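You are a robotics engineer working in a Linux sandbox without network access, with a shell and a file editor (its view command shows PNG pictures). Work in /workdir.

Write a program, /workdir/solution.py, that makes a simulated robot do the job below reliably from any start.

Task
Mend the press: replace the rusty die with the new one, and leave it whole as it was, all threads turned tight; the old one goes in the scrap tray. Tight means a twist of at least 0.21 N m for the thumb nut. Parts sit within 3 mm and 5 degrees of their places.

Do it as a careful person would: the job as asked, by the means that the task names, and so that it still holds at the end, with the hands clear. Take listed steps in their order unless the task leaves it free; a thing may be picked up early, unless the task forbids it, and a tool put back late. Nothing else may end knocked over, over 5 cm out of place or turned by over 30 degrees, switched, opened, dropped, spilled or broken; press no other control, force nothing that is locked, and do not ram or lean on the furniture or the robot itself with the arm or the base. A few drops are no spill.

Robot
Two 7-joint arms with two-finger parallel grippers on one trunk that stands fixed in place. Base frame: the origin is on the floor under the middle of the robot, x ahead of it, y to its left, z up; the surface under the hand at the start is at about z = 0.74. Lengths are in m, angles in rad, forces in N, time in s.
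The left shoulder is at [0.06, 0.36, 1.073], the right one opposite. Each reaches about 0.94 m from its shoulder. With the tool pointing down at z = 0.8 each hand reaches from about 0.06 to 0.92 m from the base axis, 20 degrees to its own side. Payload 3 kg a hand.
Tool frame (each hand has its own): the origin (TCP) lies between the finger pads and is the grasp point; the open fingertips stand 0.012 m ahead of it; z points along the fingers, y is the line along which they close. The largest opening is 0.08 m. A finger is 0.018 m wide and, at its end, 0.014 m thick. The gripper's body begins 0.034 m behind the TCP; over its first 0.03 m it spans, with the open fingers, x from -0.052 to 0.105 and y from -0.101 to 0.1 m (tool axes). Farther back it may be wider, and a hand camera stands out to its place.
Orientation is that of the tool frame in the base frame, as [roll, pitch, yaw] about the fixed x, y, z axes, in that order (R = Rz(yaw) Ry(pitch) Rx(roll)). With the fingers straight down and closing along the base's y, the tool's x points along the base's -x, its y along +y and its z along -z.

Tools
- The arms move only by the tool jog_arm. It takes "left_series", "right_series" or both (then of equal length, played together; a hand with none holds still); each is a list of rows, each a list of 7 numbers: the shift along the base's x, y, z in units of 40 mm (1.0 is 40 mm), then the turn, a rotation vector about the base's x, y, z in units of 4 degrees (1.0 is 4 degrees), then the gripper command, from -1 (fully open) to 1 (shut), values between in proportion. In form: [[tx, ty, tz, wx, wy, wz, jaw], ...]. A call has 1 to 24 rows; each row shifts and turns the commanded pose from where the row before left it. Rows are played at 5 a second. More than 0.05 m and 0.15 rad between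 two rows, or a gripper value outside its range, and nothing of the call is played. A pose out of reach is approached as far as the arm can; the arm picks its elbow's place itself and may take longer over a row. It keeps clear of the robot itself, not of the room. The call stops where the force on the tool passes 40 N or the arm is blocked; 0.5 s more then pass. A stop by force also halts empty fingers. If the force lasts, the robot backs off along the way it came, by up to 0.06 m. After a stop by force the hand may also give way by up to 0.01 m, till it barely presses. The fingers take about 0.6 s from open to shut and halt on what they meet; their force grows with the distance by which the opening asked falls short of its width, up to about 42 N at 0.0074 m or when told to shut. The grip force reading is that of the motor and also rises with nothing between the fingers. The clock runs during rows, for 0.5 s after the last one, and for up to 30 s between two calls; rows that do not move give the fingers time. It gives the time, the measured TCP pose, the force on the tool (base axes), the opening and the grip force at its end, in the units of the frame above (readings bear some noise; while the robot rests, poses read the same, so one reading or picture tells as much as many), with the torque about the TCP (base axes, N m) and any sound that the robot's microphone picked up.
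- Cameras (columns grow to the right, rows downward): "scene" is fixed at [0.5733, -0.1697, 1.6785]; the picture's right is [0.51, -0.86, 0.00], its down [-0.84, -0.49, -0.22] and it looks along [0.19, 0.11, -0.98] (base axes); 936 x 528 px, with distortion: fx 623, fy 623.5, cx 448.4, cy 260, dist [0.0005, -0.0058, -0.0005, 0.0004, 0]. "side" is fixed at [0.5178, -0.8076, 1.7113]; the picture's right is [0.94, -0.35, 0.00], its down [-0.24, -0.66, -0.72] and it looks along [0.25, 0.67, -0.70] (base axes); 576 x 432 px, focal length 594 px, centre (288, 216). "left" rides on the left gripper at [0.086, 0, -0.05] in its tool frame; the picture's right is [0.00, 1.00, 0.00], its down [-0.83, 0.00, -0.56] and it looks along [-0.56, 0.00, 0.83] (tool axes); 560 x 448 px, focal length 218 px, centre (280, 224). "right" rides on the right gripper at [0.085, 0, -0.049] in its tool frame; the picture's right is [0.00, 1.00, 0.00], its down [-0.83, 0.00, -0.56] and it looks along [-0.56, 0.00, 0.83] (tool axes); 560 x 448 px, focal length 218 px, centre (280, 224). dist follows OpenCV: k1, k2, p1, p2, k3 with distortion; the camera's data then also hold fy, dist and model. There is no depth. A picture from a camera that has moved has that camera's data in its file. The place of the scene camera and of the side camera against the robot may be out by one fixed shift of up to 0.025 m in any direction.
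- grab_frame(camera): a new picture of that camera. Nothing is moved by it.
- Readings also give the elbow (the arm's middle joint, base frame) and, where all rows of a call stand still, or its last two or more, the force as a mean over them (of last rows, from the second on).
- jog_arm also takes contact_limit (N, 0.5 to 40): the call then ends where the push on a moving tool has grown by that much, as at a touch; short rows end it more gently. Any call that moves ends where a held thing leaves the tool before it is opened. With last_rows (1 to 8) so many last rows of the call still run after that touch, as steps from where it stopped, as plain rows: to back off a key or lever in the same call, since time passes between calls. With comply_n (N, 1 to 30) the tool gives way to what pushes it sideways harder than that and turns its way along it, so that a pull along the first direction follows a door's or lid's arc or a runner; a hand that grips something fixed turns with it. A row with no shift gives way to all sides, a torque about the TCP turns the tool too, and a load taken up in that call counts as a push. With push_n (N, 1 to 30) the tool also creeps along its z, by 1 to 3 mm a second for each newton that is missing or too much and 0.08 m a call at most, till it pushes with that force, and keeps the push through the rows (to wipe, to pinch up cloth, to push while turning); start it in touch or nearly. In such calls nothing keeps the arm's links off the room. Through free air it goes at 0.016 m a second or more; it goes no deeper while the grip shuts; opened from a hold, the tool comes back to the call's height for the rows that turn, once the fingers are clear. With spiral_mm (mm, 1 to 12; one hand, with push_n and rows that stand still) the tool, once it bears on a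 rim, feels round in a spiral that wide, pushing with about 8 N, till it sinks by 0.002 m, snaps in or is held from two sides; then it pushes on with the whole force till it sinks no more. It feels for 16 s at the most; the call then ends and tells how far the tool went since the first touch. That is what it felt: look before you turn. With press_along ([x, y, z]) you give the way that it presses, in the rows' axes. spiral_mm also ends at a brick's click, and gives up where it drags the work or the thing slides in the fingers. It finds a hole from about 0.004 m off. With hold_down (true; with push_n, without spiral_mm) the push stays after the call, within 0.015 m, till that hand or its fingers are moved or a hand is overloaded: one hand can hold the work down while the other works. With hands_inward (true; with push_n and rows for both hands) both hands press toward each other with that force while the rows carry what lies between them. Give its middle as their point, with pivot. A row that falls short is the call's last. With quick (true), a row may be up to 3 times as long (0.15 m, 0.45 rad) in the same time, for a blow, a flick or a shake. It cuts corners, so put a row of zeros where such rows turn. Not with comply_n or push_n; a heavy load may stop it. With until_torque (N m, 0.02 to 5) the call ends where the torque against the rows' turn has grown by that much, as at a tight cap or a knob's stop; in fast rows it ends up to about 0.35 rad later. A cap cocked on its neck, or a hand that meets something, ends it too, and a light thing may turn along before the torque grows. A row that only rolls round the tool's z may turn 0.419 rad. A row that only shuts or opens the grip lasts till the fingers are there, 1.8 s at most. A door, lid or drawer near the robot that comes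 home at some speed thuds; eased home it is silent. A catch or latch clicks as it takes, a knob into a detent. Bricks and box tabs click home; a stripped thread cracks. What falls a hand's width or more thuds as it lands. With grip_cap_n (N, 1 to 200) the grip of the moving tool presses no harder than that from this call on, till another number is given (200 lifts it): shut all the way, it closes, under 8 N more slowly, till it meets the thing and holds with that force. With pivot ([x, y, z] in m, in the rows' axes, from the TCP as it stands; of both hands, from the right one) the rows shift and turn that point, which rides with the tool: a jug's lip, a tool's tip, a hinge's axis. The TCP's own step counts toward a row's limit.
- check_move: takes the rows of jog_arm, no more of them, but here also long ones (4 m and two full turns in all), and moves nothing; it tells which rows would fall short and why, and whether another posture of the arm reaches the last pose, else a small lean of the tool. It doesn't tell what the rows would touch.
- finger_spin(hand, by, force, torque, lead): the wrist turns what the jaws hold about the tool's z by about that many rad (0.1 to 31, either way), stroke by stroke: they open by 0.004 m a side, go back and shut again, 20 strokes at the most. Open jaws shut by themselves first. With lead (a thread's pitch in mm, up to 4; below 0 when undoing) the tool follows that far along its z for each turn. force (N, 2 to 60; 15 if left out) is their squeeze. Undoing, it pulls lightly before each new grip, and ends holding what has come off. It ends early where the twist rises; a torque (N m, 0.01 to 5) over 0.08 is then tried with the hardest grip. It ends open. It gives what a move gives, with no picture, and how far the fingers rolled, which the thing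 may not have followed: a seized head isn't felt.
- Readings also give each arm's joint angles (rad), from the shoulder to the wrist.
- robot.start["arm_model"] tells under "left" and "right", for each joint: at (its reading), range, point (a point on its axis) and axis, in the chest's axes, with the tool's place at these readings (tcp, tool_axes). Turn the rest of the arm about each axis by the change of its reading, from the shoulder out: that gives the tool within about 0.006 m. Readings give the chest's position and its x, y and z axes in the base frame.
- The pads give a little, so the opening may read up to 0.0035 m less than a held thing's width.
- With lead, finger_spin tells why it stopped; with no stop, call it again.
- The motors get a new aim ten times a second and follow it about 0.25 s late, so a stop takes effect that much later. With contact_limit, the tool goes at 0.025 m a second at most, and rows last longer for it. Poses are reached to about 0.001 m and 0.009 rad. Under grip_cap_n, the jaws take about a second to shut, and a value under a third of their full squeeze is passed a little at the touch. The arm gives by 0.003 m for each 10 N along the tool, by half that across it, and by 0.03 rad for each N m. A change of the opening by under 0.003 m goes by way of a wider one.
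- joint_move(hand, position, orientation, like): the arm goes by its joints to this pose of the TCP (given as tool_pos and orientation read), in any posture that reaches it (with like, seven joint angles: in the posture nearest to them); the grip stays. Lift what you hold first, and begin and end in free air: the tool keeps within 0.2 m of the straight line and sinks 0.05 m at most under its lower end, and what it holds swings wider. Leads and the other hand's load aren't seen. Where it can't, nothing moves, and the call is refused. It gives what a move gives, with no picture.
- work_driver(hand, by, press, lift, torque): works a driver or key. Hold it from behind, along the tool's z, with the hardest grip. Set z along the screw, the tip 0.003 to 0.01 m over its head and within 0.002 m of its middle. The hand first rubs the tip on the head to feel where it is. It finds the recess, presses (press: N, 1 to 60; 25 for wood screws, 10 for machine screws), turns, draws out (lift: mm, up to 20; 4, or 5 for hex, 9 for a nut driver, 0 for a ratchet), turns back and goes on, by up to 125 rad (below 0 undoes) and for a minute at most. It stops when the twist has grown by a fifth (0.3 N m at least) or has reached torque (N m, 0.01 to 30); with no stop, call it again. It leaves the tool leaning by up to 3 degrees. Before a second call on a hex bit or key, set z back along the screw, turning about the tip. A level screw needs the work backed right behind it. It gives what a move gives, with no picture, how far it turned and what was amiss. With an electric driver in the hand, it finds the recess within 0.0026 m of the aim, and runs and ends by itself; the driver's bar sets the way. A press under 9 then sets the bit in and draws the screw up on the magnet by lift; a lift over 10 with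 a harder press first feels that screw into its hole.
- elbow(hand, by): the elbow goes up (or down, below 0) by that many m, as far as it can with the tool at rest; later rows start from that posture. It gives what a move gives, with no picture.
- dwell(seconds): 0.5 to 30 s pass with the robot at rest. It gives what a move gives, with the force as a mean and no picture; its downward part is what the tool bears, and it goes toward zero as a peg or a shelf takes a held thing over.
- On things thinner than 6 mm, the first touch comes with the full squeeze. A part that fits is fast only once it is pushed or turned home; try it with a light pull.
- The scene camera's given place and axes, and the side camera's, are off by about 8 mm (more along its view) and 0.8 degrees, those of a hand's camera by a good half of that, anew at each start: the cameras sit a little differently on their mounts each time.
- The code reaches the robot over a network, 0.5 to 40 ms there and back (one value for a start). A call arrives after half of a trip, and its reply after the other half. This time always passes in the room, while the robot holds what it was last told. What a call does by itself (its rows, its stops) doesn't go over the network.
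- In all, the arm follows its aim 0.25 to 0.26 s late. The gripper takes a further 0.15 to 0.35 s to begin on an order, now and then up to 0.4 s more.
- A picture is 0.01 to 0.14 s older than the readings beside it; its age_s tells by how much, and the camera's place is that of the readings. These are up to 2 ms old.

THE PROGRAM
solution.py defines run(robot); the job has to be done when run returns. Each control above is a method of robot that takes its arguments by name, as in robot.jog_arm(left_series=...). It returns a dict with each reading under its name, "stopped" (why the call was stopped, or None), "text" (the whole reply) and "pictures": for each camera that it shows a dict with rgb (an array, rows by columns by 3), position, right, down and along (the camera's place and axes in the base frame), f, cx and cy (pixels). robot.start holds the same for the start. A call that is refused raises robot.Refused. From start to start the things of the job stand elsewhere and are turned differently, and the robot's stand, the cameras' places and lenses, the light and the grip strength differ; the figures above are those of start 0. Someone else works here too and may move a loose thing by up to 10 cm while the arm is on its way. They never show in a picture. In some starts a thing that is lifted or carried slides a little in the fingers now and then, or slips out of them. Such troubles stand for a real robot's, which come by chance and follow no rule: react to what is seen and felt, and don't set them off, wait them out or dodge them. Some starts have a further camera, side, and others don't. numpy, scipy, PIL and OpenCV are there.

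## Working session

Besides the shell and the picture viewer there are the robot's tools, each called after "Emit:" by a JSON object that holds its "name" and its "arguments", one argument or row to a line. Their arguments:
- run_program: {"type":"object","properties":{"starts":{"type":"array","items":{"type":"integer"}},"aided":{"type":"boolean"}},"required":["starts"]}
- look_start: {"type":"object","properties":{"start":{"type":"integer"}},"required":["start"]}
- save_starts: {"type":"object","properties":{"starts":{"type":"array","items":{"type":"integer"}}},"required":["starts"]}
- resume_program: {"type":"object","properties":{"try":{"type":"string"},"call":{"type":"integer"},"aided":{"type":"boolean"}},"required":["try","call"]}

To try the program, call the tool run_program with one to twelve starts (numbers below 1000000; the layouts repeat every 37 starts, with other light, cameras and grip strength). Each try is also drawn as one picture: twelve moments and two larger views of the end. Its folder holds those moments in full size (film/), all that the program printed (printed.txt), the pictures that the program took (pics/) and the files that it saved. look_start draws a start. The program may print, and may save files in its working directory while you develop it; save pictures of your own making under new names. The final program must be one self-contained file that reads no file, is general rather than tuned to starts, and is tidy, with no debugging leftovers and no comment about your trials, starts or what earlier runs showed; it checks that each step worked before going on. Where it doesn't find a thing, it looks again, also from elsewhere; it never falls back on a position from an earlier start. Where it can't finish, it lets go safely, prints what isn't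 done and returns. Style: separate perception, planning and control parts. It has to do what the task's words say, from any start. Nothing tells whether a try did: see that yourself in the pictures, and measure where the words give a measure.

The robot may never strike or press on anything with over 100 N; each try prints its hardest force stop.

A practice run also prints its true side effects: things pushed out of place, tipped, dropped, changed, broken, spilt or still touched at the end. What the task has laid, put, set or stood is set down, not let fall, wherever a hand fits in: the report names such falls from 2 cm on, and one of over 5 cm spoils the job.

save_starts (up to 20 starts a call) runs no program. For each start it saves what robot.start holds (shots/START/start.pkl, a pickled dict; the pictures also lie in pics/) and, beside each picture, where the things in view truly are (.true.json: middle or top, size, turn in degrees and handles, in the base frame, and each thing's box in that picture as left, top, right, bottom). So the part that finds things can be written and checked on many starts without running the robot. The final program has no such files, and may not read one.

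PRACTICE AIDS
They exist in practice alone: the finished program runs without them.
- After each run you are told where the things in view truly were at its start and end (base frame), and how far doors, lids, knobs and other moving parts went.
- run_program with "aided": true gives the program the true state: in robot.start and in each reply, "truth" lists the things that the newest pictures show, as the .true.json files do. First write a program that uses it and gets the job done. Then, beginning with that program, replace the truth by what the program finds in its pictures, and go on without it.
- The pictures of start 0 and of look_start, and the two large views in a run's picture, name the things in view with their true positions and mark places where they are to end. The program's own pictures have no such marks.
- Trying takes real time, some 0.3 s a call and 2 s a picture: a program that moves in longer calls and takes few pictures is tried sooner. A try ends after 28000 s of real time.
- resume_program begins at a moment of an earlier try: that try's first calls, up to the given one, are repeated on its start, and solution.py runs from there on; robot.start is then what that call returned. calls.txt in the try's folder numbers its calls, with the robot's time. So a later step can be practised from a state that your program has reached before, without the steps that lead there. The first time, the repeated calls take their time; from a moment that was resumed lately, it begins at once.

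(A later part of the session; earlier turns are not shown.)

```bash
cd /workdir && cat src/d_planning.py src/e_control.py
```

```text
# ======================================================================================== planning

ROUGH_LEVEL = 0.74
HAND_CAMERA = Pose((0.085, 0, -0.05), turn('y', -34) @ turn('z', 90))
FINGER_GAP = 0.012          # by how much the fingers stand wider than a part when they pass it


class Bench:
    """What is known of the bench and the things on it."""

    def __init__(self):
        self.press, self.tray = Thing('press', BARE_PRESS), Thing('scrap tray', TRAY)
        self.block = Thing('kitting block', BLOCK)
        self.nuts, self.bridge, self.rusty_die, self.new_die = new_parts()
        self.level, self.surface = ROUGH_LEVEL, None

    def things(self, *without):
        every = [self.press, self.tray, self.block, *self.nuts, self.bridge, self.rusty_die, self.new_die]
        return [thing for thing in every if thing.pose is not None and thing not in without]

    def seat(self, part):
        return self.press.pose @ part.seat

    def engaged(self, part):
        """Whether a part sits in or on its place in the press, all the way home or not."""
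        seat = self.seat(part)
        return (np.linalg.norm((part.pose.p - seat.p)[:2]) < 0.005 and -0.005 < self.height(part) < 0.02
                and part.gap(part.pose, seat)[1] < 15)

    def height(self, part):
        """How high a part is over its seat."""
        return part.pose.p[2] - self.seat(part).p[2]

    def seated(self, part):
        distance, angle = part.gap(part.pose, self.seat(part))
        return part.sure and distance < 0.0025 and angle < (6 if part.shape is NUT else 3)

    def in_tray(self, part):
        return part.sure and TRAY_INSIDE.distance(self.tray.pose.inward(part.pose.p)) < 0

    def clear_of_press(self, part):
        points = part.pose.outward(part.shape.surface(0.006))
        return part.sure and np.any(np.abs(self.press.pose.inward(points)[:, :2]) > [0.052, 0.102], 1).all()

    def obstacles(self, *without):
        clouds = [thing.pose.outward(thing.shape.surface(0.004)) for thing in self.things(*without)]
        return Obstacles(np.vstack([*clouds, self.surface.clutter if self.surface else np.zeros((0, 3))]), self.level)


TRAY_INSIDE = Box(about(0.045), about(0.07), (0, 0.032))


def lowest_tip(tool, opening):
    return tool.outward(grid(about(0.009), about(opening / 2 + 0.014), [0.012]))[:, 2].min()


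class Obstacles:
    """Points on everything that a hand or a carried part must not touch, and the height of the bench."""
    FAR = 0.03

    def __init__(self, points, level):
        self.points, self.level = points[points[:, 2] > level + 0.003], level

    def gap(self, solids, pose, floor=True):
        """The least distance, up to FAR, between these solids in a pose and the obstacles."""
        low, high = np.min([s.low for s in solids], 0), np.max([s.high for s in solids], 0)
        local = pose.inward(self.points)
        local = local[((local > low - self.FAR) & (local < high + self.FAR)).all(1)]
        gap = min([self.FAR] + [solid.distance(local).min() for solid in solids if len(local)])
        if floor:
            lowest = min(np.minimum(s.low * pose.R[2], s.high * pose.R[2]).sum() for s in solids)
            gap = min(gap, pose.p[2] + lowest - self.level)
        return gap

    def hand_gap(self, tool, opening):
        """The room round the hand; the fingertips, which work close to the bench, only have to miss that."""
        solids = hand_shape(round(opening * 1000)).solids
        if lowest_tip(tool, opening) < self.level + 0.001:
            return -1.0
        return min(self.gap(solids[:6], tool, floor=False), self.gap(solids[6:], tool) - 0.002)


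class Reach:
    """Where one arm can put its tool, and how the tool gets from one pose to another within the wrist's range."""
    SHOULDER_TO_WRIST, WRIST_BEHIND, WRIST_ASIDE, HALF_ROLL = 0.714, 0.207, 0.088, 142

    def __init__(self, side):
        self.side, self.sign = side, 1 if side == 'left' else -1
        self.shoulder = np.array([0.06, 0.36 * self.sign, 1.073])
        self.home = Pose((0.62, 0.6 * self.sign, 0.99), DOWNWARD)

    def spare(self, tool):
        """How much farther the arm could stretch."""
        way = tool.p - self.WRIST_BEHIND * tool.R[:, 2] - self.shoulder
        along = way @ tool.R[:, 2]
        return self.SHOULDER_TO_WRIST - np.hypot(along, np.sqrt(way @ way - along ** 2) - self.WRIST_ASIDE)

    def middle_yaw(self, place):
        """The tool's yaw with the wrist in the middle of its range."""
        way = place - self.shoulder
        return np.degrees(np.arctan2(way[1], way[0])) - 45 * self.sign

    def attitude(self, tool):
        """The tool's lean, as a level rotation vector, and its yaw, counted within the wrist's range."""
        lean = least_turn(-UP, tool.R[:, 2])
        middle = self.middle_yaw(tool.p)
        yaw = middle + wrapped(Pose(R=lean.T @ tool.R @ DOWNWARD).yaw - middle)
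        return np.r_[Rotation.from_matrix(lean).as_rotvec(degrees=True)[:2], yaw]

    def allows(self, tool):
        return self.spare(tool) > 0 and abs(self.attitude(tool)[2] - self.middle_yaw(tool.p)) < self.HALF_ROLL

    def between(self, start, goal, step, angle):
        """Poses along the way, the goal included, at most a step and an angle apart."""
        a, b = self.attitude(start), self.attitude(goal)
        count = int(max(np.linalg.norm(goal.p - start.p) / step, np.linalg.norm(b - a) / angle)) + 1
        poses = []
        for share in np.arange(1, count + 1) / count:
            x, y, yaw = a + share * (b - a)
            lean = Rotation.from_rotvec([x, y, 0], degrees=True).as_matrix()
            poses.append(Pose(start.p + share * (goal.p - start.p), lean @ turn('z', yaw) @ DOWNWARD))
        return poses

    def effort(self, start, goal):
        """Roughly the seconds that the way takes."""
        return max(np.linalg.norm(goal.p - start.p) / 0.15,
                   np.linalg.norm(self.attitude(goal) - self.attitude(start)) / 40)


def tool_at(place, yaw, pitch=0.0):
    """A tool pose; with a pitch above 0 the camera is on the low side."""
    return Pose(place, turn('z', yaw) @ DOWNWARD @ turn('y', -pitch))


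def route(reach, start, goal, obstacles, opening, load=None):
    """Poses along a way that is no higher than the hand and its load (shape, pose) need to stay clear."""
    def clear(tool):
        if load is None:
            return obstacles.hand_gap(tool, opening) > 0.015
        return obstacles.hand_gap(tool, opening) > 0.008 and obstacles.gap(load[0].solids, tool @ load[1]) > 0.01

    lowest = obstacles.level + 0.055 + (0 if load is None else load[1].p[2] - load[0].low[2] - 0.012)
    first, last = (end.raised(max(0, lowest - end.p[2])) for end in (start, goal))
    way = [first] + reach.between(first, last, 0.025 if load else 0.035, 8)
    lifts = np.arange(0, 0.2, 0.01)
    needs = ndimage.maximum_filter1d([next((lift for lift in lifts if clear(tool.raised(lift))), lifts[-1])
                                      for tool in way], 3)
    needs = np.minimum(np.maximum.accumulate(needs), np.maximum.accumulate(needs[::-1])[::-1])
    return [tool.raised(need) for tool, need in zip(way, needs)] + [goal]


def viewpoint(target, distance, yaw, pitch):
    """The tool pose from which the hand's camera has the target in the middle of its picture."""
    R = tool_at(target, yaw, pitch).R
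    return Pose(target - R @ HAND_CAMERA.outward(UP * distance), R)


def viewpoints(reach, start, target, count, distances, pitches, obstacles, blockers=()):
    """Tool poses that show a target from well-spread directions, close by, and in an order that is quick to visit."""
    options = []
    for yaw, pitch in itertools.product(reach.middle_yaw(target) + np.arange(-135, 136, 15), pitches):
        for distance in distances:
            tool = viewpoint(target, distance, yaw, pitch)
            if reach.allows(tool) and obstacles.hand_gap(tool, 0.08) > 0.015:
                sight = np.linspace(target, tool.outward(HAND_CAMERA.p), 40)[5:]
                hidden = any(thing.shape.distance(thing.pose.inward(sight)).min() < 0.008 for thing in blockers)
                options.append((tool, 6 * distance + hidden))
                break
    chosen = []
    while options and len(chosen) < count:
        def cost(option):
            tool, penalty = option
            spread = min([np.linalg.norm(tool.R - other.R) + np.linalg.norm(tool.R[:, 2] - other.R[:, 2])
                          for other in chosen], default=0)
            return penalty + 0.08 * reach.effort(chosen[-1] if chosen else start, tool) - min(spread, 0.55 * count + 0.4)
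        best = min(options, key=cost)
        options.remove(best)
        chosen.append(best[0])
    tours = (chosen, *(sorted(chosen, key=lambda tool: way * reach.attitude(tool)[2]) for way in (1, -1)))
    return min(tours, key=lambda tour: sum(map(reach.effort, [start] + tour, tour)))


@dataclass
class Grasp:
    """Which arm takes a part by which grip, with the tool's pose given in the part's frame."""
    reach: Reach
    grip: Grip
    tool: Pose

    @property
    def opening(self):
        return self.grip.width + FINGER_GAP

    def way_in(self, pose):
        """The direction from the grasp back to where the fingers come from."""
        across = (pose.R @ self.tool.R)[:, 1]
        way = UP - across * across[2]
        return way / np.linalg.norm(way)

    def room(self, pose, obstacles):
        tool = pose @ self.tool
        if not self.reach.allows(tool):
            return -1.0
        room = obstacles.hand_gap(tool, self.opening)
        for back in (0.015, 0.03, 0.05) if room > 0 else ():
            room = min(room, obstacles.hand_gap(tool.shifted(self.way_in(pose) * back), self.opening))
        return room


def square_grasps(part, reach):
    """The grasps from straight above with which the part is taken out of the press and put into it."""
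    grasps = []
    for grip in part.grips if part.shape is NUT else part.grips[:1]:
        for across in (grip.across, -grip.across):
            R = np.column_stack([np.cross(across, -UP), across, -UP])
            toward_camera = 0.004 if part.shape is DIE else 0.0      # keeps the back of the hand off the stud
            grasps.append(Grasp(reach, grip, Pose(UP * (grip.height + grip.back) + R[:, 0] * toward_camera, R)))
    return grasps


def best_square_grasp(part, reach, start, obstacles):
    """The square grasp of an upright part with the most room and the least turning, if there is one."""
    if part.pose.tilt > 5:
        return None
    rooms = [(grasp, grasp.room(part.pose, obstacles)) for grasp in square_grasps(part, reach)]
    return max((option for option in rooms if option[1] > 0.002), default=(None,),
               key=lambda option: min(option[1], 0.015) - 0.002 * reach.effort(start, part.pose @ option[0].tool))[0]


PITCH_RANGE = (-45, 20)     # how far the tool can pitch close to the bench


def any_grasps(part, reaches):
    """All grasps of a part as it lies, with a cost that grows with their lean, their skew and the tilt they leave."""
    options = []
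    for rank, grip in enumerate(part.grips):
        level = part.pose.R @ grip.across
        if abs(level[2]) > 0.6:
            continue
        for across, pitch, twist, roll in itertools.product((level, -level), range(-50, 31, 5), (0, -15, 15),
                                                            (0, -12, 12, -22, 22)):
            side = np.cross(across, -UP) / np.linalg.norm(np.cross(across, UP))
            square = np.column_stack([side, across, np.cross(side, across)]) @ turn('y', -pitch)
            up = square.T @ part.like(part.pose, square @ DOWNWARD).R[:, 2]
            righting = np.degrees(np.arctan2(-up[0], -up[2]))
            left = abs(righting - np.clip(righting, *PITCH_RANGE)) + 2 * abs(np.degrees(np.arcsin(up[1])))
            R = square @ turn('x', roll) @ turn('z', twist)
            cost = (0.3 * abs(pitch) + 1.2 * abs(twist) + 1.5 * abs(roll) + 1.5 * left
                    + (0 if part.shape is NUT else 4 * rank))
            for share, aside in ((1, 0), (0.5, 0), (1, 0.006), (1, -0.006)):
                place = part.pose.outward(UP * grip.height) - R[:, 2] * grip.back * share + R[:, 0] * aside
                options += [(cost + 10 * (1 - share) + 2000 * abs(aside), reach, grip, Pose(place, R))
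                            for reach in reaches]
    return sorted(options, key=lambda option: option[0])


def was_tried(tool, tried):
    return any(np.linalg.norm(tool.R - other.R) < 0.35 and np.linalg.norm(tool.p - other.p) < 0.01 for other in tried)


def best_any_grasp(part, reaches, obstacles, tried):
    """The cheapest grasp that has room and differs from those tried in vain; the first arm is preferred."""
    best, lowest = None, np.inf
    own = Obstacles(part.pose.outward(part.shape.surface(0.003)), -1.0)
    for cost, reach, grip, tool in any_grasps(part, reaches):
        if cost >= lowest:
            break
        if reach.spare(tool) < 0 or was_tried(tool, tried):
            continue
        grasp = Grasp(reach, grip, part.pose.inverse() @ tool)
        room = grasp.room(part.pose, obstacles)
        cost += 1500 * max(0, 0.015 - room) + 500 * max(0, 0.01 - reach.spare(tool)) + 3 * reaches.index(reach)
        if room > 0.001 and cost < lowest and own.hand_gap(tool, grasp.opening) > 0:
            best, lowest = grasp, cost
    return best


def free_spots(part, bench, reaches, aim, avoided):
    """Places on the bare bench for a part, within reach of all these arms. Those come first that are roomy, far
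    from the bench's edge and close to the aim."""
    places = grid(bench.press.pose.p[0] + np.arange(-0.17, 0.05, 0.01), np.arange(-0.55, 0.55, 0.01), [bench.level])
    half = part.shape.high[:2]
    footprint = places[:, None] + np.outer(spaced(-1, 1, 0.5) * (half[1] - half[0]), bench.press.pose.R[:, 1])
    taken = np.vstack([bench.obstacles(part).points, *avoided])[:, :2]
    room = np.minimum(cKDTree(taken).query(footprint[..., :2])[0], bench.surface.room_at(footprint)).min(1) - half[0]
    costs = (np.linalg.norm(places[:, :2] - aim[:2], axis=1) - 6 * np.minimum(room, 0.05)
             - 8 * np.minimum(bench.surface.inland_at(places), 0.155))
    return [places[k] for k in np.argsort(costs) if room[k] > 0.02
            and all(reach.spare(Pose(places[k], DOWNWARD)) > 0.015 for reach in reaches)][:40:4]


def placing(part, held, reach, start, spots, obstacles, opening, most_tilt):
    """The tool pose that stands the held part on one of the spots, as upright as the hand's room and reach allow."""
    up = part.like(held, DOWNWARD).R[:, 2]
    righting = np.degrees(np.arctan2(-up[0], -up[2]))
    pitches = [righting] * bool(abs(righting) < 50) + list(range(-50, 31, 5))
    own_yaw = reach.attitude(start)[2] - wrapped((start @ held).yaw, 180) * (part.shape is BRIDGE)
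    options = [(3 * abs(wrapped(pitch - righting)) + 0.1 * abs(yaw) * (1 + 4 * (part.shape is BRIDGE)) + 3 * rank,
                spot, own_yaw + yaw, pitch) for rank, spot in enumerate(spots) for yaw in range(-180, 180, 20)
               for pitch in pitches if abs(wrapped(pitch - righting)) < most_tilt]
    for _, spot, yaw, pitch in sorted(options, key=lambda option: option[0]):
        R = tool_at(spot, yaw, pitch).R @ held.R
        pose = Pose(spot - UP * (part.shape.surface(0.003) @ R[2]).min(), R)
        tool = pose @ held.inverse()
        short = max(0.0, spot[2] + 0.0012 - lowest_tip(tool, opening))      # the fingertips may come down first
        tool = tool.raised(short)
        if (short < 0.008 and reach.allows(tool) and obstacles.hand_gap(tool, opening) > 0.005
                and obstacles.gap(part.shape.solids, pose.raised(0.008), floor=False) > 0.006):
            return tool
    return None



def dragging(part, reaches, obstacles):
    """An arm, and the tool poses between which its shut fingertips drag a part nearer by and into more room."""
    shape, pose = part.shape, part.pose
    reach = min(reaches, key=lambda reach: np.linalg.norm(pose.p - reach.shoulder))
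    sky = pose.p + grid(*[spaced(-0.03, 0.03, 0.002)] * 2, [1.0])
    spans = [solid.span(pose.inward(sky), -UP @ pose.R + 1e-9, 0.002) for solid in shape.solids]
    depths = np.min([np.where(enter < leave, enter - 0.002, 9.0) for enter, leave in spans], 0)
    tops = sorted((sky - np.outer(depths, UP))[depths < 9], key=lambda top: np.linalg.norm((top - pose.p)[:2]))
    own = Obstacles(pose.outward(shape.surface(0.002)), -1.0)
    outward = reach.middle_yaw(pose.p) + 45 * reach.sign
    starts = (tool_at(top, outward + yaw, pitch) for top in tops for pitch in (0, -25, -47)
              for yaw in (180, 160, -160, 135, -135, 90, -90, 0))
    for start in starts:
        start = start.shifted(start.p - start.outward([-0.009 * (start.tilt < 179), 0, 0.012]))
        if not reach.allows(start) or min(obstacles.hand_gap(start, 0), own.hand_gap(start.raised(0.005), 0)) < 0.001:
            continue
        gains = []
        for shift in (turn('z', yaw)[0] * length for yaw in range(0, 360, 20) for length in (0.02, 0.04)):
            gaps = [obstacles.gap(shape.solids, pose.shifted(shift * share), floor=False) for share in (0, 0.2, 0.5, 1)]
            end = start.shifted(shift)
            if min(gaps) > min(gaps[0], 0.003) - 0.001 and reach.allows(end) and obstacles.hand_gap(end, 0) > 0.002:
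                gains.append((gaps[-1] + 0.5 * min(reach.spare(Pose(end.p, DOWNWARD)), 0.03), end))
        if gains:
            return reach, start, max(gains, key=lambda gain: gain[0])[1]
    return None

# ========================================================================================= control

class Trouble(Exception):
    """A step did not go as planned; it can be tried again after a new look."""


class Stuck(Exception):
    """The job cannot be taken any further."""


class Body:
    """The robot with its latest readings, and how its cameras sit on their mounts."""

    def __init__(self, robot):
        self.robot, self.readings = robot, robot.start
        self.mounts = {camera: Mount() for camera in ('left', 'right', 'scene', 'side')}

    def command(self, name, **arguments):
        try:
            self.readings = getattr(self.robot, name)(**arguments)
        except self.robot.Refused as refusal:
            raise Trouble(f'a move was refused: {refusal}') from refusal
        return self.readings['stopped']

    def view(self, camera, hand=None):
        """A new picture of a camera, or None if there is no such camera."""
        try:
            return View(self.robot.grab_frame(camera=camera)['pictures'][camera], self.mounts[camera], hand)
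        except self.robot.Refused:
            return None


class Arm:
    """One arm: straight moves, touches, turns about the tool's axis, the fingers, and what they hold."""
    ROW_SHIFT, ROW_TURN, MOST_ROWS = 0.04, 4.0, 24
    EASY_POSTURE = [-0.4, 0.3, 0.0, 1.9, 0.0, 1.0, -0.4]

    def __init__(self, body, side):
        self.body, self.side, self.reach = body, side, Reach(side)
        self.asked = 0.08           # the opening asked of the fingers
        self.part = None            # the part in the fingers,
        self.held = None            # its pose in the tool frame,
        self.width = None           # and the opening read when it was gripped

    def reading(self, name):
        return np.array(self.body.readings[f'{self.side}_{name}'])

    @property
    def tool(self):
        return Pose(self.reading('tool_pos') + self.body.mounts[self.side].carrier,
                    Rotation.from_euler('xyz', self.reading('orientation')).as_matrix())

    @property
    def yaw(self):
        return self.reach.attitude(self.tool)[2]

    @property
    def opening(self):
        return float(self.reading('opening'))

    @property
    def twisted(self):
        """Whether the shoulder has swung round toward the end of its range."""
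        return abs(self.reading('joint angles')[0]) > 1.5

    def untwist(self):
        self.body.command('joint_move', hand=self.side, like=self.EASY_POSTURE,
                          position=self.reading('tool_pos').tolist(), orientation=self.reading('orientation').tolist())

    def view(self):
        return self.body.view(self.side, Thing('hand', hand_shape(round(self.opening * 1000)), self.tool))

    def row(self, shift=(0, 0, 0), degrees=(0, 0, 0)):
        jaw = np.clip(1 - self.asked / 0.04, -1, 1)
        return [float(value) for value in (*np.divide(shift, self.ROW_SHIFT), *np.divide(degrees, self.ROW_TURN), jaw)]

    def play(self, rows, **options):
        """Plays rows and tells whether something stopped them; raises Trouble if the held part is lost."""
        stopped = None
        for first in range(0, len(rows), self.MOST_ROWS):
            series = {f'{self.side}_series': rows[first:first + self.MOST_ROWS]}
            stopped = self.body.command('jog_arm', **series, **options)
            if stopped:
                break
        if self.part and stopped and 'contact_limit' not in options:
            self.body.command('dwell', seconds=1.0)
        if self.part and self.opening < self.width - 0.008:
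            part = self.let_go()
            raise Trouble(f'the {part.name} slipped out of the fingers')
        return bool(stopped)

    def rows_through(self, poses, step):
        """Rows from the tool's pose through these poses, with a rest at each sharp corner."""
        rows, last, heading = [], self.tool, np.zeros(3)
        for pose in poses:
            if pose is poses[-1] or self.reach.effort(last, pose) > 0.01:
                rows += [self.row()] * bool(angle_between(heading, pose.p - last.p) > 50)
                heading = pose.p - last.p
                for tool in self.reach.between(last, pose, step, 8.1):
                    rows.append(self.row(tool.p - last.p, Rotation.from_matrix(tool.R @ last.R.T).as_rotvec(True)))
                    last = tool
        return rows

    def move(self, *poses, step=None):
        """Goes straight from pose to pose through free air."""
        if self.play(self.rows_through(poses, step or (0.025 if self.part else 0.045))):
            raise Trouble(f'the {self.side} arm was stopped on its way')

    def settle(self, goal, slack=0.0007):
        """Makes up for what the tool is short of a goal close by."""
        for _ in range(3):
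            tool = self.tool
            if np.linalg.norm(tool.p - goal.p) < slack and np.linalg.norm(tool.R - goal.R) < 20 * slack:
                return
            self.move(goal, step=0.015)
        if np.linalg.norm(self.tool.p - goal.p) > 0.004:
            raise Trouble(f'the {self.side} arm does not reach its goal')

    def feel(self, goal, limit):
        """Goes slowly toward a goal and tells whether it touched something on the way."""
        return self.play(self.rows_through([goal], 0.004), contact_limit=limit)

    def roll(self, degrees, rise=0.0, per_row=23.5, **options):
        """Turns the upright tool about its axis, anticlockwise seen from above, and tells whether it was stopped."""
        count = int(np.ceil(max(abs(degrees), 1) / per_row))
        return self.play([self.row(UP * rise / count, UP * degrees / count)] * count, **options)

    def push(self, force, spiral_mm=None):
        """Pushes along the tool, giving way to the sides or feeling round in a spiral."""
        if spiral_mm:
            self.play([self.row()] * 3, push_n=force, spiral_mm=spiral_mm)
        else:
            self.play([self.row()] * 12, push_n=force, comply_n=2)

    def wipe(self, shift, force):
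        """Shifts the tool slowly while it presses down."""
        self.play([self.row()] * 3 + [self.row(shift / 12)] * 12, push_n=force, press_along=[0, 0, -1])

    def spread(self, opening):
        self.asked = opening
        self.play([self.row()])

    def squeeze(self, force, width):
        """Shuts the fingers and checks that they meet something of this width."""
        self.asked = 0.0
        self.play([self.row()], grip_cap_n=force)
        if not -0.0055 < self.opening - width < 0.003:
            self.play([self.row()] * 3)
        if not -0.0055 < self.opening - width < 0.003:
            found = self.opening
            self.spread(max(found, width) + FINGER_GAP)
            raise Trouble(f'the fingers shut to {found * 1000:.0f} mm, not to {width * 1000:.0f} mm')

    def take(self, part, grip, pose):
        """Notes that the fingers hold a part that lay in this pose; they have drawn it square and to their middle."""
        held = self.tool.inverse() @ pose
        across = held.R @ grip.across
        R = least_turn(across, np.copysign(np.eye(3)[1], across[1]) * [0, 1, 0]) @ held.R
        middle = held.outward(UP * grip.height) * [1, 0, 1]
        self.part, self.held, self.width = part, Pose(middle - R[:, 2] * grip.height, R), self.opening
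        part.pose, part.sure = None, False

    def let_go(self):
        """Notes that the fingers no longer hold their part, and where they left it."""
        part, self.part = self.part, None
        part.pose = self.tool @ self.held
        return part

    def release(self):
        self.let_go()
        self.spread(self.width + FINGER_GAP + 0.002)
```

```bash
cd /workdir && sed -n 1,330p src/f_job.py
```

```text
# ========================================================================================= the job

class Crew:
    """Both arms at the bench: only one at a time is out, and its ways lead over the things on the bench."""

    def __init__(self, robot):
        self.body, self.bench = Body(robot), Bench()
        self.arms = {side: Arm(self.body, side) for side in ('left', 'right')}

    def nearest_arm(self, place):
        return min(self.arms.values(), key=lambda arm: np.linalg.norm(place - arm.reach.shoulder))

    def other(self, arm):
        return self.arms['right' if arm.side == 'left' else 'left']

    def travel(self, arm, goal, opening=None):
        self.send_home(self.other(arm))
        if arm.twisted and not arm.part:
            self.send_home(arm)
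            arm.untwist()
        self.follow_route(arm, goal, opening)

    def send_home(self, arm):
        if np.linalg.norm(arm.tool.p - arm.reach.home.p) > 0.02:
            self.follow_route(arm, arm.reach.home, 0.08)

    def follow_route(self, arm, goal, opening):
        load = (arm.part.shape, arm.held) if arm.part else None
        if opening and not load:
            arm.asked = opening
        widest = arm.opening if load else max(arm.opening, arm.asked)
        arm.move(*route(arm.reach, arm.tool, goal, self.bench.obstacles(), widest, load))


class Lookout:
    """Takes the cameras to where they can see, and enters what they find in the model of the bench."""

    def __init__(self, crew):
        self.crew, self.bench, self.body = crew, crew.bench, crew.body

    def area(self, step, height=0.0, middle=(0.74, 0.0), half=(0.24, 0.55)):
        return grid(*(spaced(*about(h, m), step) for h, m in zip(half, middle)), [self.bench.level + height])

    def look_from(self, arm, tool):
        self.crew.travel(arm, tool, 0.08)
        return arm.view()

    def overview(self, shift=0.0):
        """Pictures of the whole bench by camera name: from each hand, and from the fixed cameras with the arms away."""
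        views = {}
        for side, arm in self.crew.arms.items():
            target = np.array([0.79 - shift, arm.reach.sign * (0.14 + 2 * shift), self.bench.level])
            views[side] = self.look_from(arm, viewpoint(target, 0.36, -500 * shift * arm.reach.sign, -12))
            self.crew.send_home(arm)
        views.update({camera: self.body.view(camera) for camera in ('scene', 'side')})
        return {camera: view for camera, view in views.items() if view}

    def survey(self):
        """Finds the press, learns from it how the cameras sit, then finds the other things and the free room."""
        for shift in (0.0, 0.05, 0.09):
            views = self.overview(shift)
            if self.find_press(views) and self.measure_press(views) and self.find_tray(list(views.values())):
                self.map_bench(views)
                return
        raise Stuck('the press or the scrap tray is not to be seen')

    def find_press(self, views):
        for view in views.values():
            view.cover([])
            places = tinted(view, self.area(0.006, 0.02), is_dark, 0.03) - UP * 0.02
            match = len(places) and find_level(WHOLE_PRESS, [view], places, yawed(np.eye(3), 5, 180), 0.006)
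            if match and match.score > GOOD_MATCH:
                self.place_press(match.pose)
                return True
        return False

    def place_press(self, pose):
        bench = self.bench
        bench.press.pose, bench.level = pose, pose.p[2]
        for part in (*bench.nuts, bench.bridge, bench.rusty_die):
            part.pose, part.sure = bench.seat(part), True

    def measure_press(self, overviews):
        """Views the press from all round with each hand, which gives its exact pose and the cameras' mounts."""
        bench, rough = self.bench, self.bench.press.pose
        views = list(overviews.items())
        for side, arm in self.crew.arms.items():
            tour = viewpoints(arm.reach, arm.tool, rough.p + UP * 0.04, 4, np.arange(0.17, 0.33, 0.02),
                              (-30, 0, 20), Obstacles(self.room_to_look(rough), bench.level))
            views += [(side, self.look_from(arm, tool)) for tool in tour]
        measured = measure(views, rough)
        if measured:
            self.place_press(measured[0])
            self.body.mounts.update(measured[1])
        return bool(measured)

    @staticmethod
    def room_to_look(press):
        """Obstacles to assume before the bench is mapped: the press, low things round it and tall ones behind."""
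        low = grid(spaced(-0.15, 0.2, 0.01), spaced(-0.4, 0.4, 0.01), [0.05]) + press.p
        tall = grid([0.19], spaced(-0.4, 0.4, 0.01), spaced(0.05, 0.25, 0.01)) + press.p
        return np.vstack([press.outward(WHOLE_PRESS.surface(0.004)) + UP * 0.01, low, tall])

    def find_by_tint(self, thing, views, test, radius):
        """Seeks a level thing of one colour and tells whether it was found."""
        for view in views:
            view.cover(self.bench.things(thing))
        places = np.unique(np.vstack([tinted(view, self.area(0.005), test, radius) for view in views]), axis=0)
        match = len(places) and find_level(thing.shape, views, places, yawed(np.eye(3), 6, 180), 0.005)
        if match and match.score > GOOD_MATCH:
            thing.pose = match.pose
            return True
        return False

    def find_tray(self, views):
        return self.find_by_tint(self.bench.tray, views, is_red, 0.035)

    def map_bench(self, views):
        bench = self.bench
        from_above = [view for camera, view in views.items() if camera != 'side']
        self.find_by_tint(bench.block, from_above, is_dark, 0.028)
        bench.surface = Surface(from_above, bench.press.pose, bench.things())
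        leads = self.leads(bench.new_die, from_above)
        bench.new_die.pose = leads[0] if leads else None

    def leads(self, part, views):
        """The likeliest poses of a part anywhere on the bench."""
        matches = recognise(part, views, self.bench.things(part), self.bench.surface, self.area(0.004, 0.015), count=2)
        return [match.pose for match in matches if match.score > 0.75 * POOR_MATCH]

    def locate(self, part):
        """Makes sure of a part's pose: close by where it was last known, and failing that all over the bench."""
        if part.sure or (part.pose is not None and self.close_in(part, part.pose.p)):
            return
        for shift in (0.0, 0.05, 0.09):
            views = [view for camera, view in self.overview(shift).items() if camera != 'side']
            if any(self.close_in(part, lead.p) for lead in self.leads(part, views)):
                return
        raise Stuck(f'the {part.name} is not to be seen')

    def close_in(self, part, place):
        """Seeks a part round a place in close views from several sides, and tells whether it was found."""
        bench = self.bench
        others, obstacles = bench.things(part), bench.obstacles()
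        lifts = np.arange(0, 0.011, 0.002) if part.shape is NUT else (0, 0.008)
        seats = [bench.seat(part).raised(lift) for lift in lifts]
        for count in (2, 3, 5):
            arm = self.crew.nearest_arm(place)
            place = np.r_[place[:2], min(place[2], bench.level + 0.04)]
            distances = np.arange(0.19 if part.shape is BRIDGE else 0.14, 0.34, 0.02)
            tour = viewpoints(arm.reach, arm.tool, place, count, distances, (-20, 0, 15), obstacles, others)
            views = [self.look_from(arm, tool) for tool in tour]
            places = self.area(0.004, 0.015, place[:2], (0.12, 0.12))
            matches = recognise(part, views, others, bench.surface, places, seats)
            if not matches or matches[0].score < POOR_MATCH:
                return False
            best = matches[0]
            if np.linalg.norm((best.pose.p - place)[:2]) < 0.02 * count + 0.01 and (
                    best.score > max(GOOD_MATCH, 1.1 * best.rival) if count < 5 else best.score > FAIR_MATCH):
                part.pose, part.sure = part.like(best.pose, bench.press.pose.R), True
                return True
            place = best.pose.p
        return False

    def confirm(self, arm, part):
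        """Tells from one picture whether a part is still about as it was known, and sharpens its pose."""
        view = arm.view()
        view.cover(self.bench.things(part))
        pose = refine(part.shape, part.pose, [view], ON_A_PLANE)
        distance, angle = part.gap(pose, part.pose)
        part.sure = rated(part.shape, pose, [view]).score > 0.9 * GOOD_MATCH and distance < 0.005 and angle < 6
        if part.sure:
            part.pose = part.like(pose, part.pose.R)
        return part.sure

    def confirm_seat(self, arm, part):
        """Looks whether a part that the hand has just left is home; in doubt, from more sides."""
        part.pose = self.bench.seat(part)
        if not (self.confirm(arm, part) and self.bench.seated(part)):
            part.sure = False
            self.locate(part)

    def confirm_tray(self, arm):
        """Checks in one picture that the tray is where it was known; if not, seeks it."""
        view, tray = arm.view(), self.bench.tray
        view.cover(self.bench.things(tray) + [Thing('load', arm.part.shape, arm.tool @ arm.held)])
        pose = refine(TRAY, tray.pose, [view], ON_A_PLANE, (8, 6, 4, 3, 2, 2))
        if agreement(TRAY, pose, [view]) > GOOD_MATCH and np.linalg.norm(pose.p - tray.pose.p) < 0.008:
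            return True
        self.crew.travel(arm, viewpoint(tray.pose.p, 0.3, arm.reach.middle_yaw(tray.pose.p) + 45 * arm.reach.sign, 0))
        if not self.find_tray([arm.view()]):
            raise Trouble('the scrap tray is not where it was')
        return False

    def check_hold(self, arm):
        """Looks how the part sits in the fingers, and tells whether it has slid."""
        match = find_held(arm.part, arm.view(), arm.held)
        if match.score < FAIR_MATCH:
            return False
        distance, angle = arm.part.gap(match.pose, arm.held)
        arm.held = match.pose
        return distance > 0.002 or angle > 2


class Handler:
    """Picks parts up and sets them down on the bench or in the tray."""
    CARRYING_GRIP = 40

    def __init__(self, crew, lookout):
        self.crew, self.bench, self.lookout = crew, crew.bench, lookout
        self.vain_grasps, self.taken_spots = [], []

    def straddle(self, arm, tool, way_in=UP):
        """Brings the open fingers down on either side of a part."""
        above = tool.shifted(way_in * 0.028)
        arm.settle(above, 0.0012)
        if arm.feel(tool, 5) and np.linalg.norm(arm.tool.p - tool.p) > 0.003:
            arm.move(above)
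            raise Trouble('the hand met something on its way to a grasp')
        arm.settle(tool, 0.001)

    def pick(self, part, grasp):
        arm = self.crew.arms[grasp.reach.side]
        way_in = grasp.way_in(part.pose)
        self.crew.travel(arm, (part.pose @ grasp.tool).shifted(way_in * 0.05), grasp.opening)
        if not self.bench.seated(part) and not self.lookout.confirm(arm, part):
            raise Trouble(f'the {part.name} is not where it was')
        tool, part.sure = part.pose @ grasp.tool, False
        self.vain_grasps.append(tool)
        self.straddle(arm, tool, way_in)
        arm.squeeze(self.CARRYING_GRIP, grasp.grip.width)
        self.vain_grasps.pop()
        clear = 0.058 if part.shape is BRIDGE and self.bench.engaged(part) else 0.03
        arm.take(part, grasp.grip, part.pose)
        arm.move(arm.tool.raised(clear), step=0.008)
        return arm

    def set_down(self, arm, spots, most_tilt=180, check=None):
        """Stands the held part on one of the spots, lets go once it is felt to bear, and tells whether that was done."""
        part, obstacles = arm.part, self.bench.obstacles()
        for hold_seen in (False, True):
            tool = placing(part, arm.held, arm.reach, arm.tool, spots, obstacles, arm.width + 0.014, most_tilt)
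            if tool is None:
                return False
            self.crew.travel(arm, tool.raised(0.03))
            if not hold_seen and check and not check(arm):
                return False
            if hold_seen or not self.lookout.check_hold(arm):
                break
        arm.move(tool.raised(0.012), step=0.01)
        if not arm.feel(tool.raised(-0.03), 3) or arm.tool.p[2] > tool.p[2] + 0.008:
            self.taken_spots.append(tool.p)
            raise Trouble(f'the {part.name} did not meet the bench at its height')
        as_planned = abs(arm.tool.p[2] - tool.p[2]) < 0.003
        arm.release()
        arm.move(arm.tool.raised(0.045), step=0.015)
        part.pose = part.like(part.pose, self.bench.press.pose.R)
        if as_planned and part.pose.tilt < 4:
            part.pose = Pose(np.r_[part.pose.p[:2], spots[0][2] - part.shape.low[2]], turn('z', part.pose.yaw))
            part.sure = True
        return True

    def park(self, arm, next_arm=None):
        """Sets the held part down on the bench close by, and where the next arm can take it."""
        part, reaches = arm.part, [arm.reach, (next_arm or arm).reach]
        if not self.set_down(arm, free_spots(part, self.bench, reaches, arm.tool.p, self.taken_spots)):
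            raise Trouble(f'there is no room to set the {part.name} down')

    def square_grasp(self, part, arm):
        grasp = best_square_grasp(part, arm.reach, arm.tool, self.bench.obstacles(part))
        return None if grasp is None or was_tried(part.pose @ grasp.tool, self.vain_grasps) else grasp

    def any_grasp(self, part, arm):
        """The best grasp of a part as it lies, by this arm or else by the other; with none, the part is shifted."""
        grasp = best_any_grasp(part, [arm.reach, self.crew.other(arm).reach], self.bench.obstacles(part),
                               self.vain_grasps)
        if grasp is None:
            self.vain_grasps, part.sure = [], False
            self.drag(part)
            raise Trouble(f'the {part.name} lay where no hand could take it')
        return grasp

    def drag(self, part):
        """Presses the shut fingertips on a part and draws it along the bench, if it can be reached at all."""
        plan = dragging(part, [arm.reach for arm in self.crew.arms.values()], self.bench.obstacles(part))
        if plan:
            reach, start, end = plan
            arm = self.crew.arms[reach.side]
            self.crew.travel(arm, start.raised(0.025), 0.001)
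            arm.settle(start.raised(0.008))
            if arm.feel(start.raised(-0.006), 3):
                arm.wipe(end.p - start.p, 18)
                part.pose = part.pose.shifted(end.p - start.p)

    def lift(self, part, arm):
        """Picks a part up, if possible squarely and with this arm, and gives the arm that has it."""
        return self.pick(part, self.square_grasp(part, arm) or self.square_grasp(part, self.crew.other(arm))
                         or self.any_grasp(part, arm))

    def discard(self, part):
        """Sets a part down in the scrap tray, or where the arm that reaches the tray can take it."""
        tray = self.bench.tray
        arm = self.lift(part, self.crew.nearest_arm(tray.pose.p))
        for _ in range(2):
            spots = list(tray.pose.outward(grid([0, -0.02, 0.02], [0, -0.035, 0.035], [0.004])))
            most_tilt = 180 if arm is self.crew.nearest_arm(tray.pose.p) else 12
            if self.set_down(arm, spots, most_tilt, self.lookout.confirm_tray):
                self.lookout.confirm(arm, part)
                return
        self.park(arm, self.crew.nearest_arm(tray.pose.p))

    def fetch(self, part, arm):
        """Gets a part into this arm's fingers with a square grasp, if need be after standing it up nearer by."""
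        for _ in range(5):
            self.lookout.locate(part)
            grasp = self.square_grasp(part, arm)
            if grasp:
                self.pick(part, grasp)
                return
            self.park(self.pick(part, self.any_grasp(part, arm)), arm)
        raise Trouble(f'the {part.name} does not come to stand upright')

    def recover(self):
        """After trouble: sets down what the hands hold, and lifts them out of the work."""
        for arm in self.crew.arms.values():
            if arm.tool.p[2] > self.bench.level + 0.2 and not arm.part:
                continue
            if not arm.part and arm.asked == 0:
                arm.spread(max(arm.opening, arm.width or 0) + FINGER_GAP)
```

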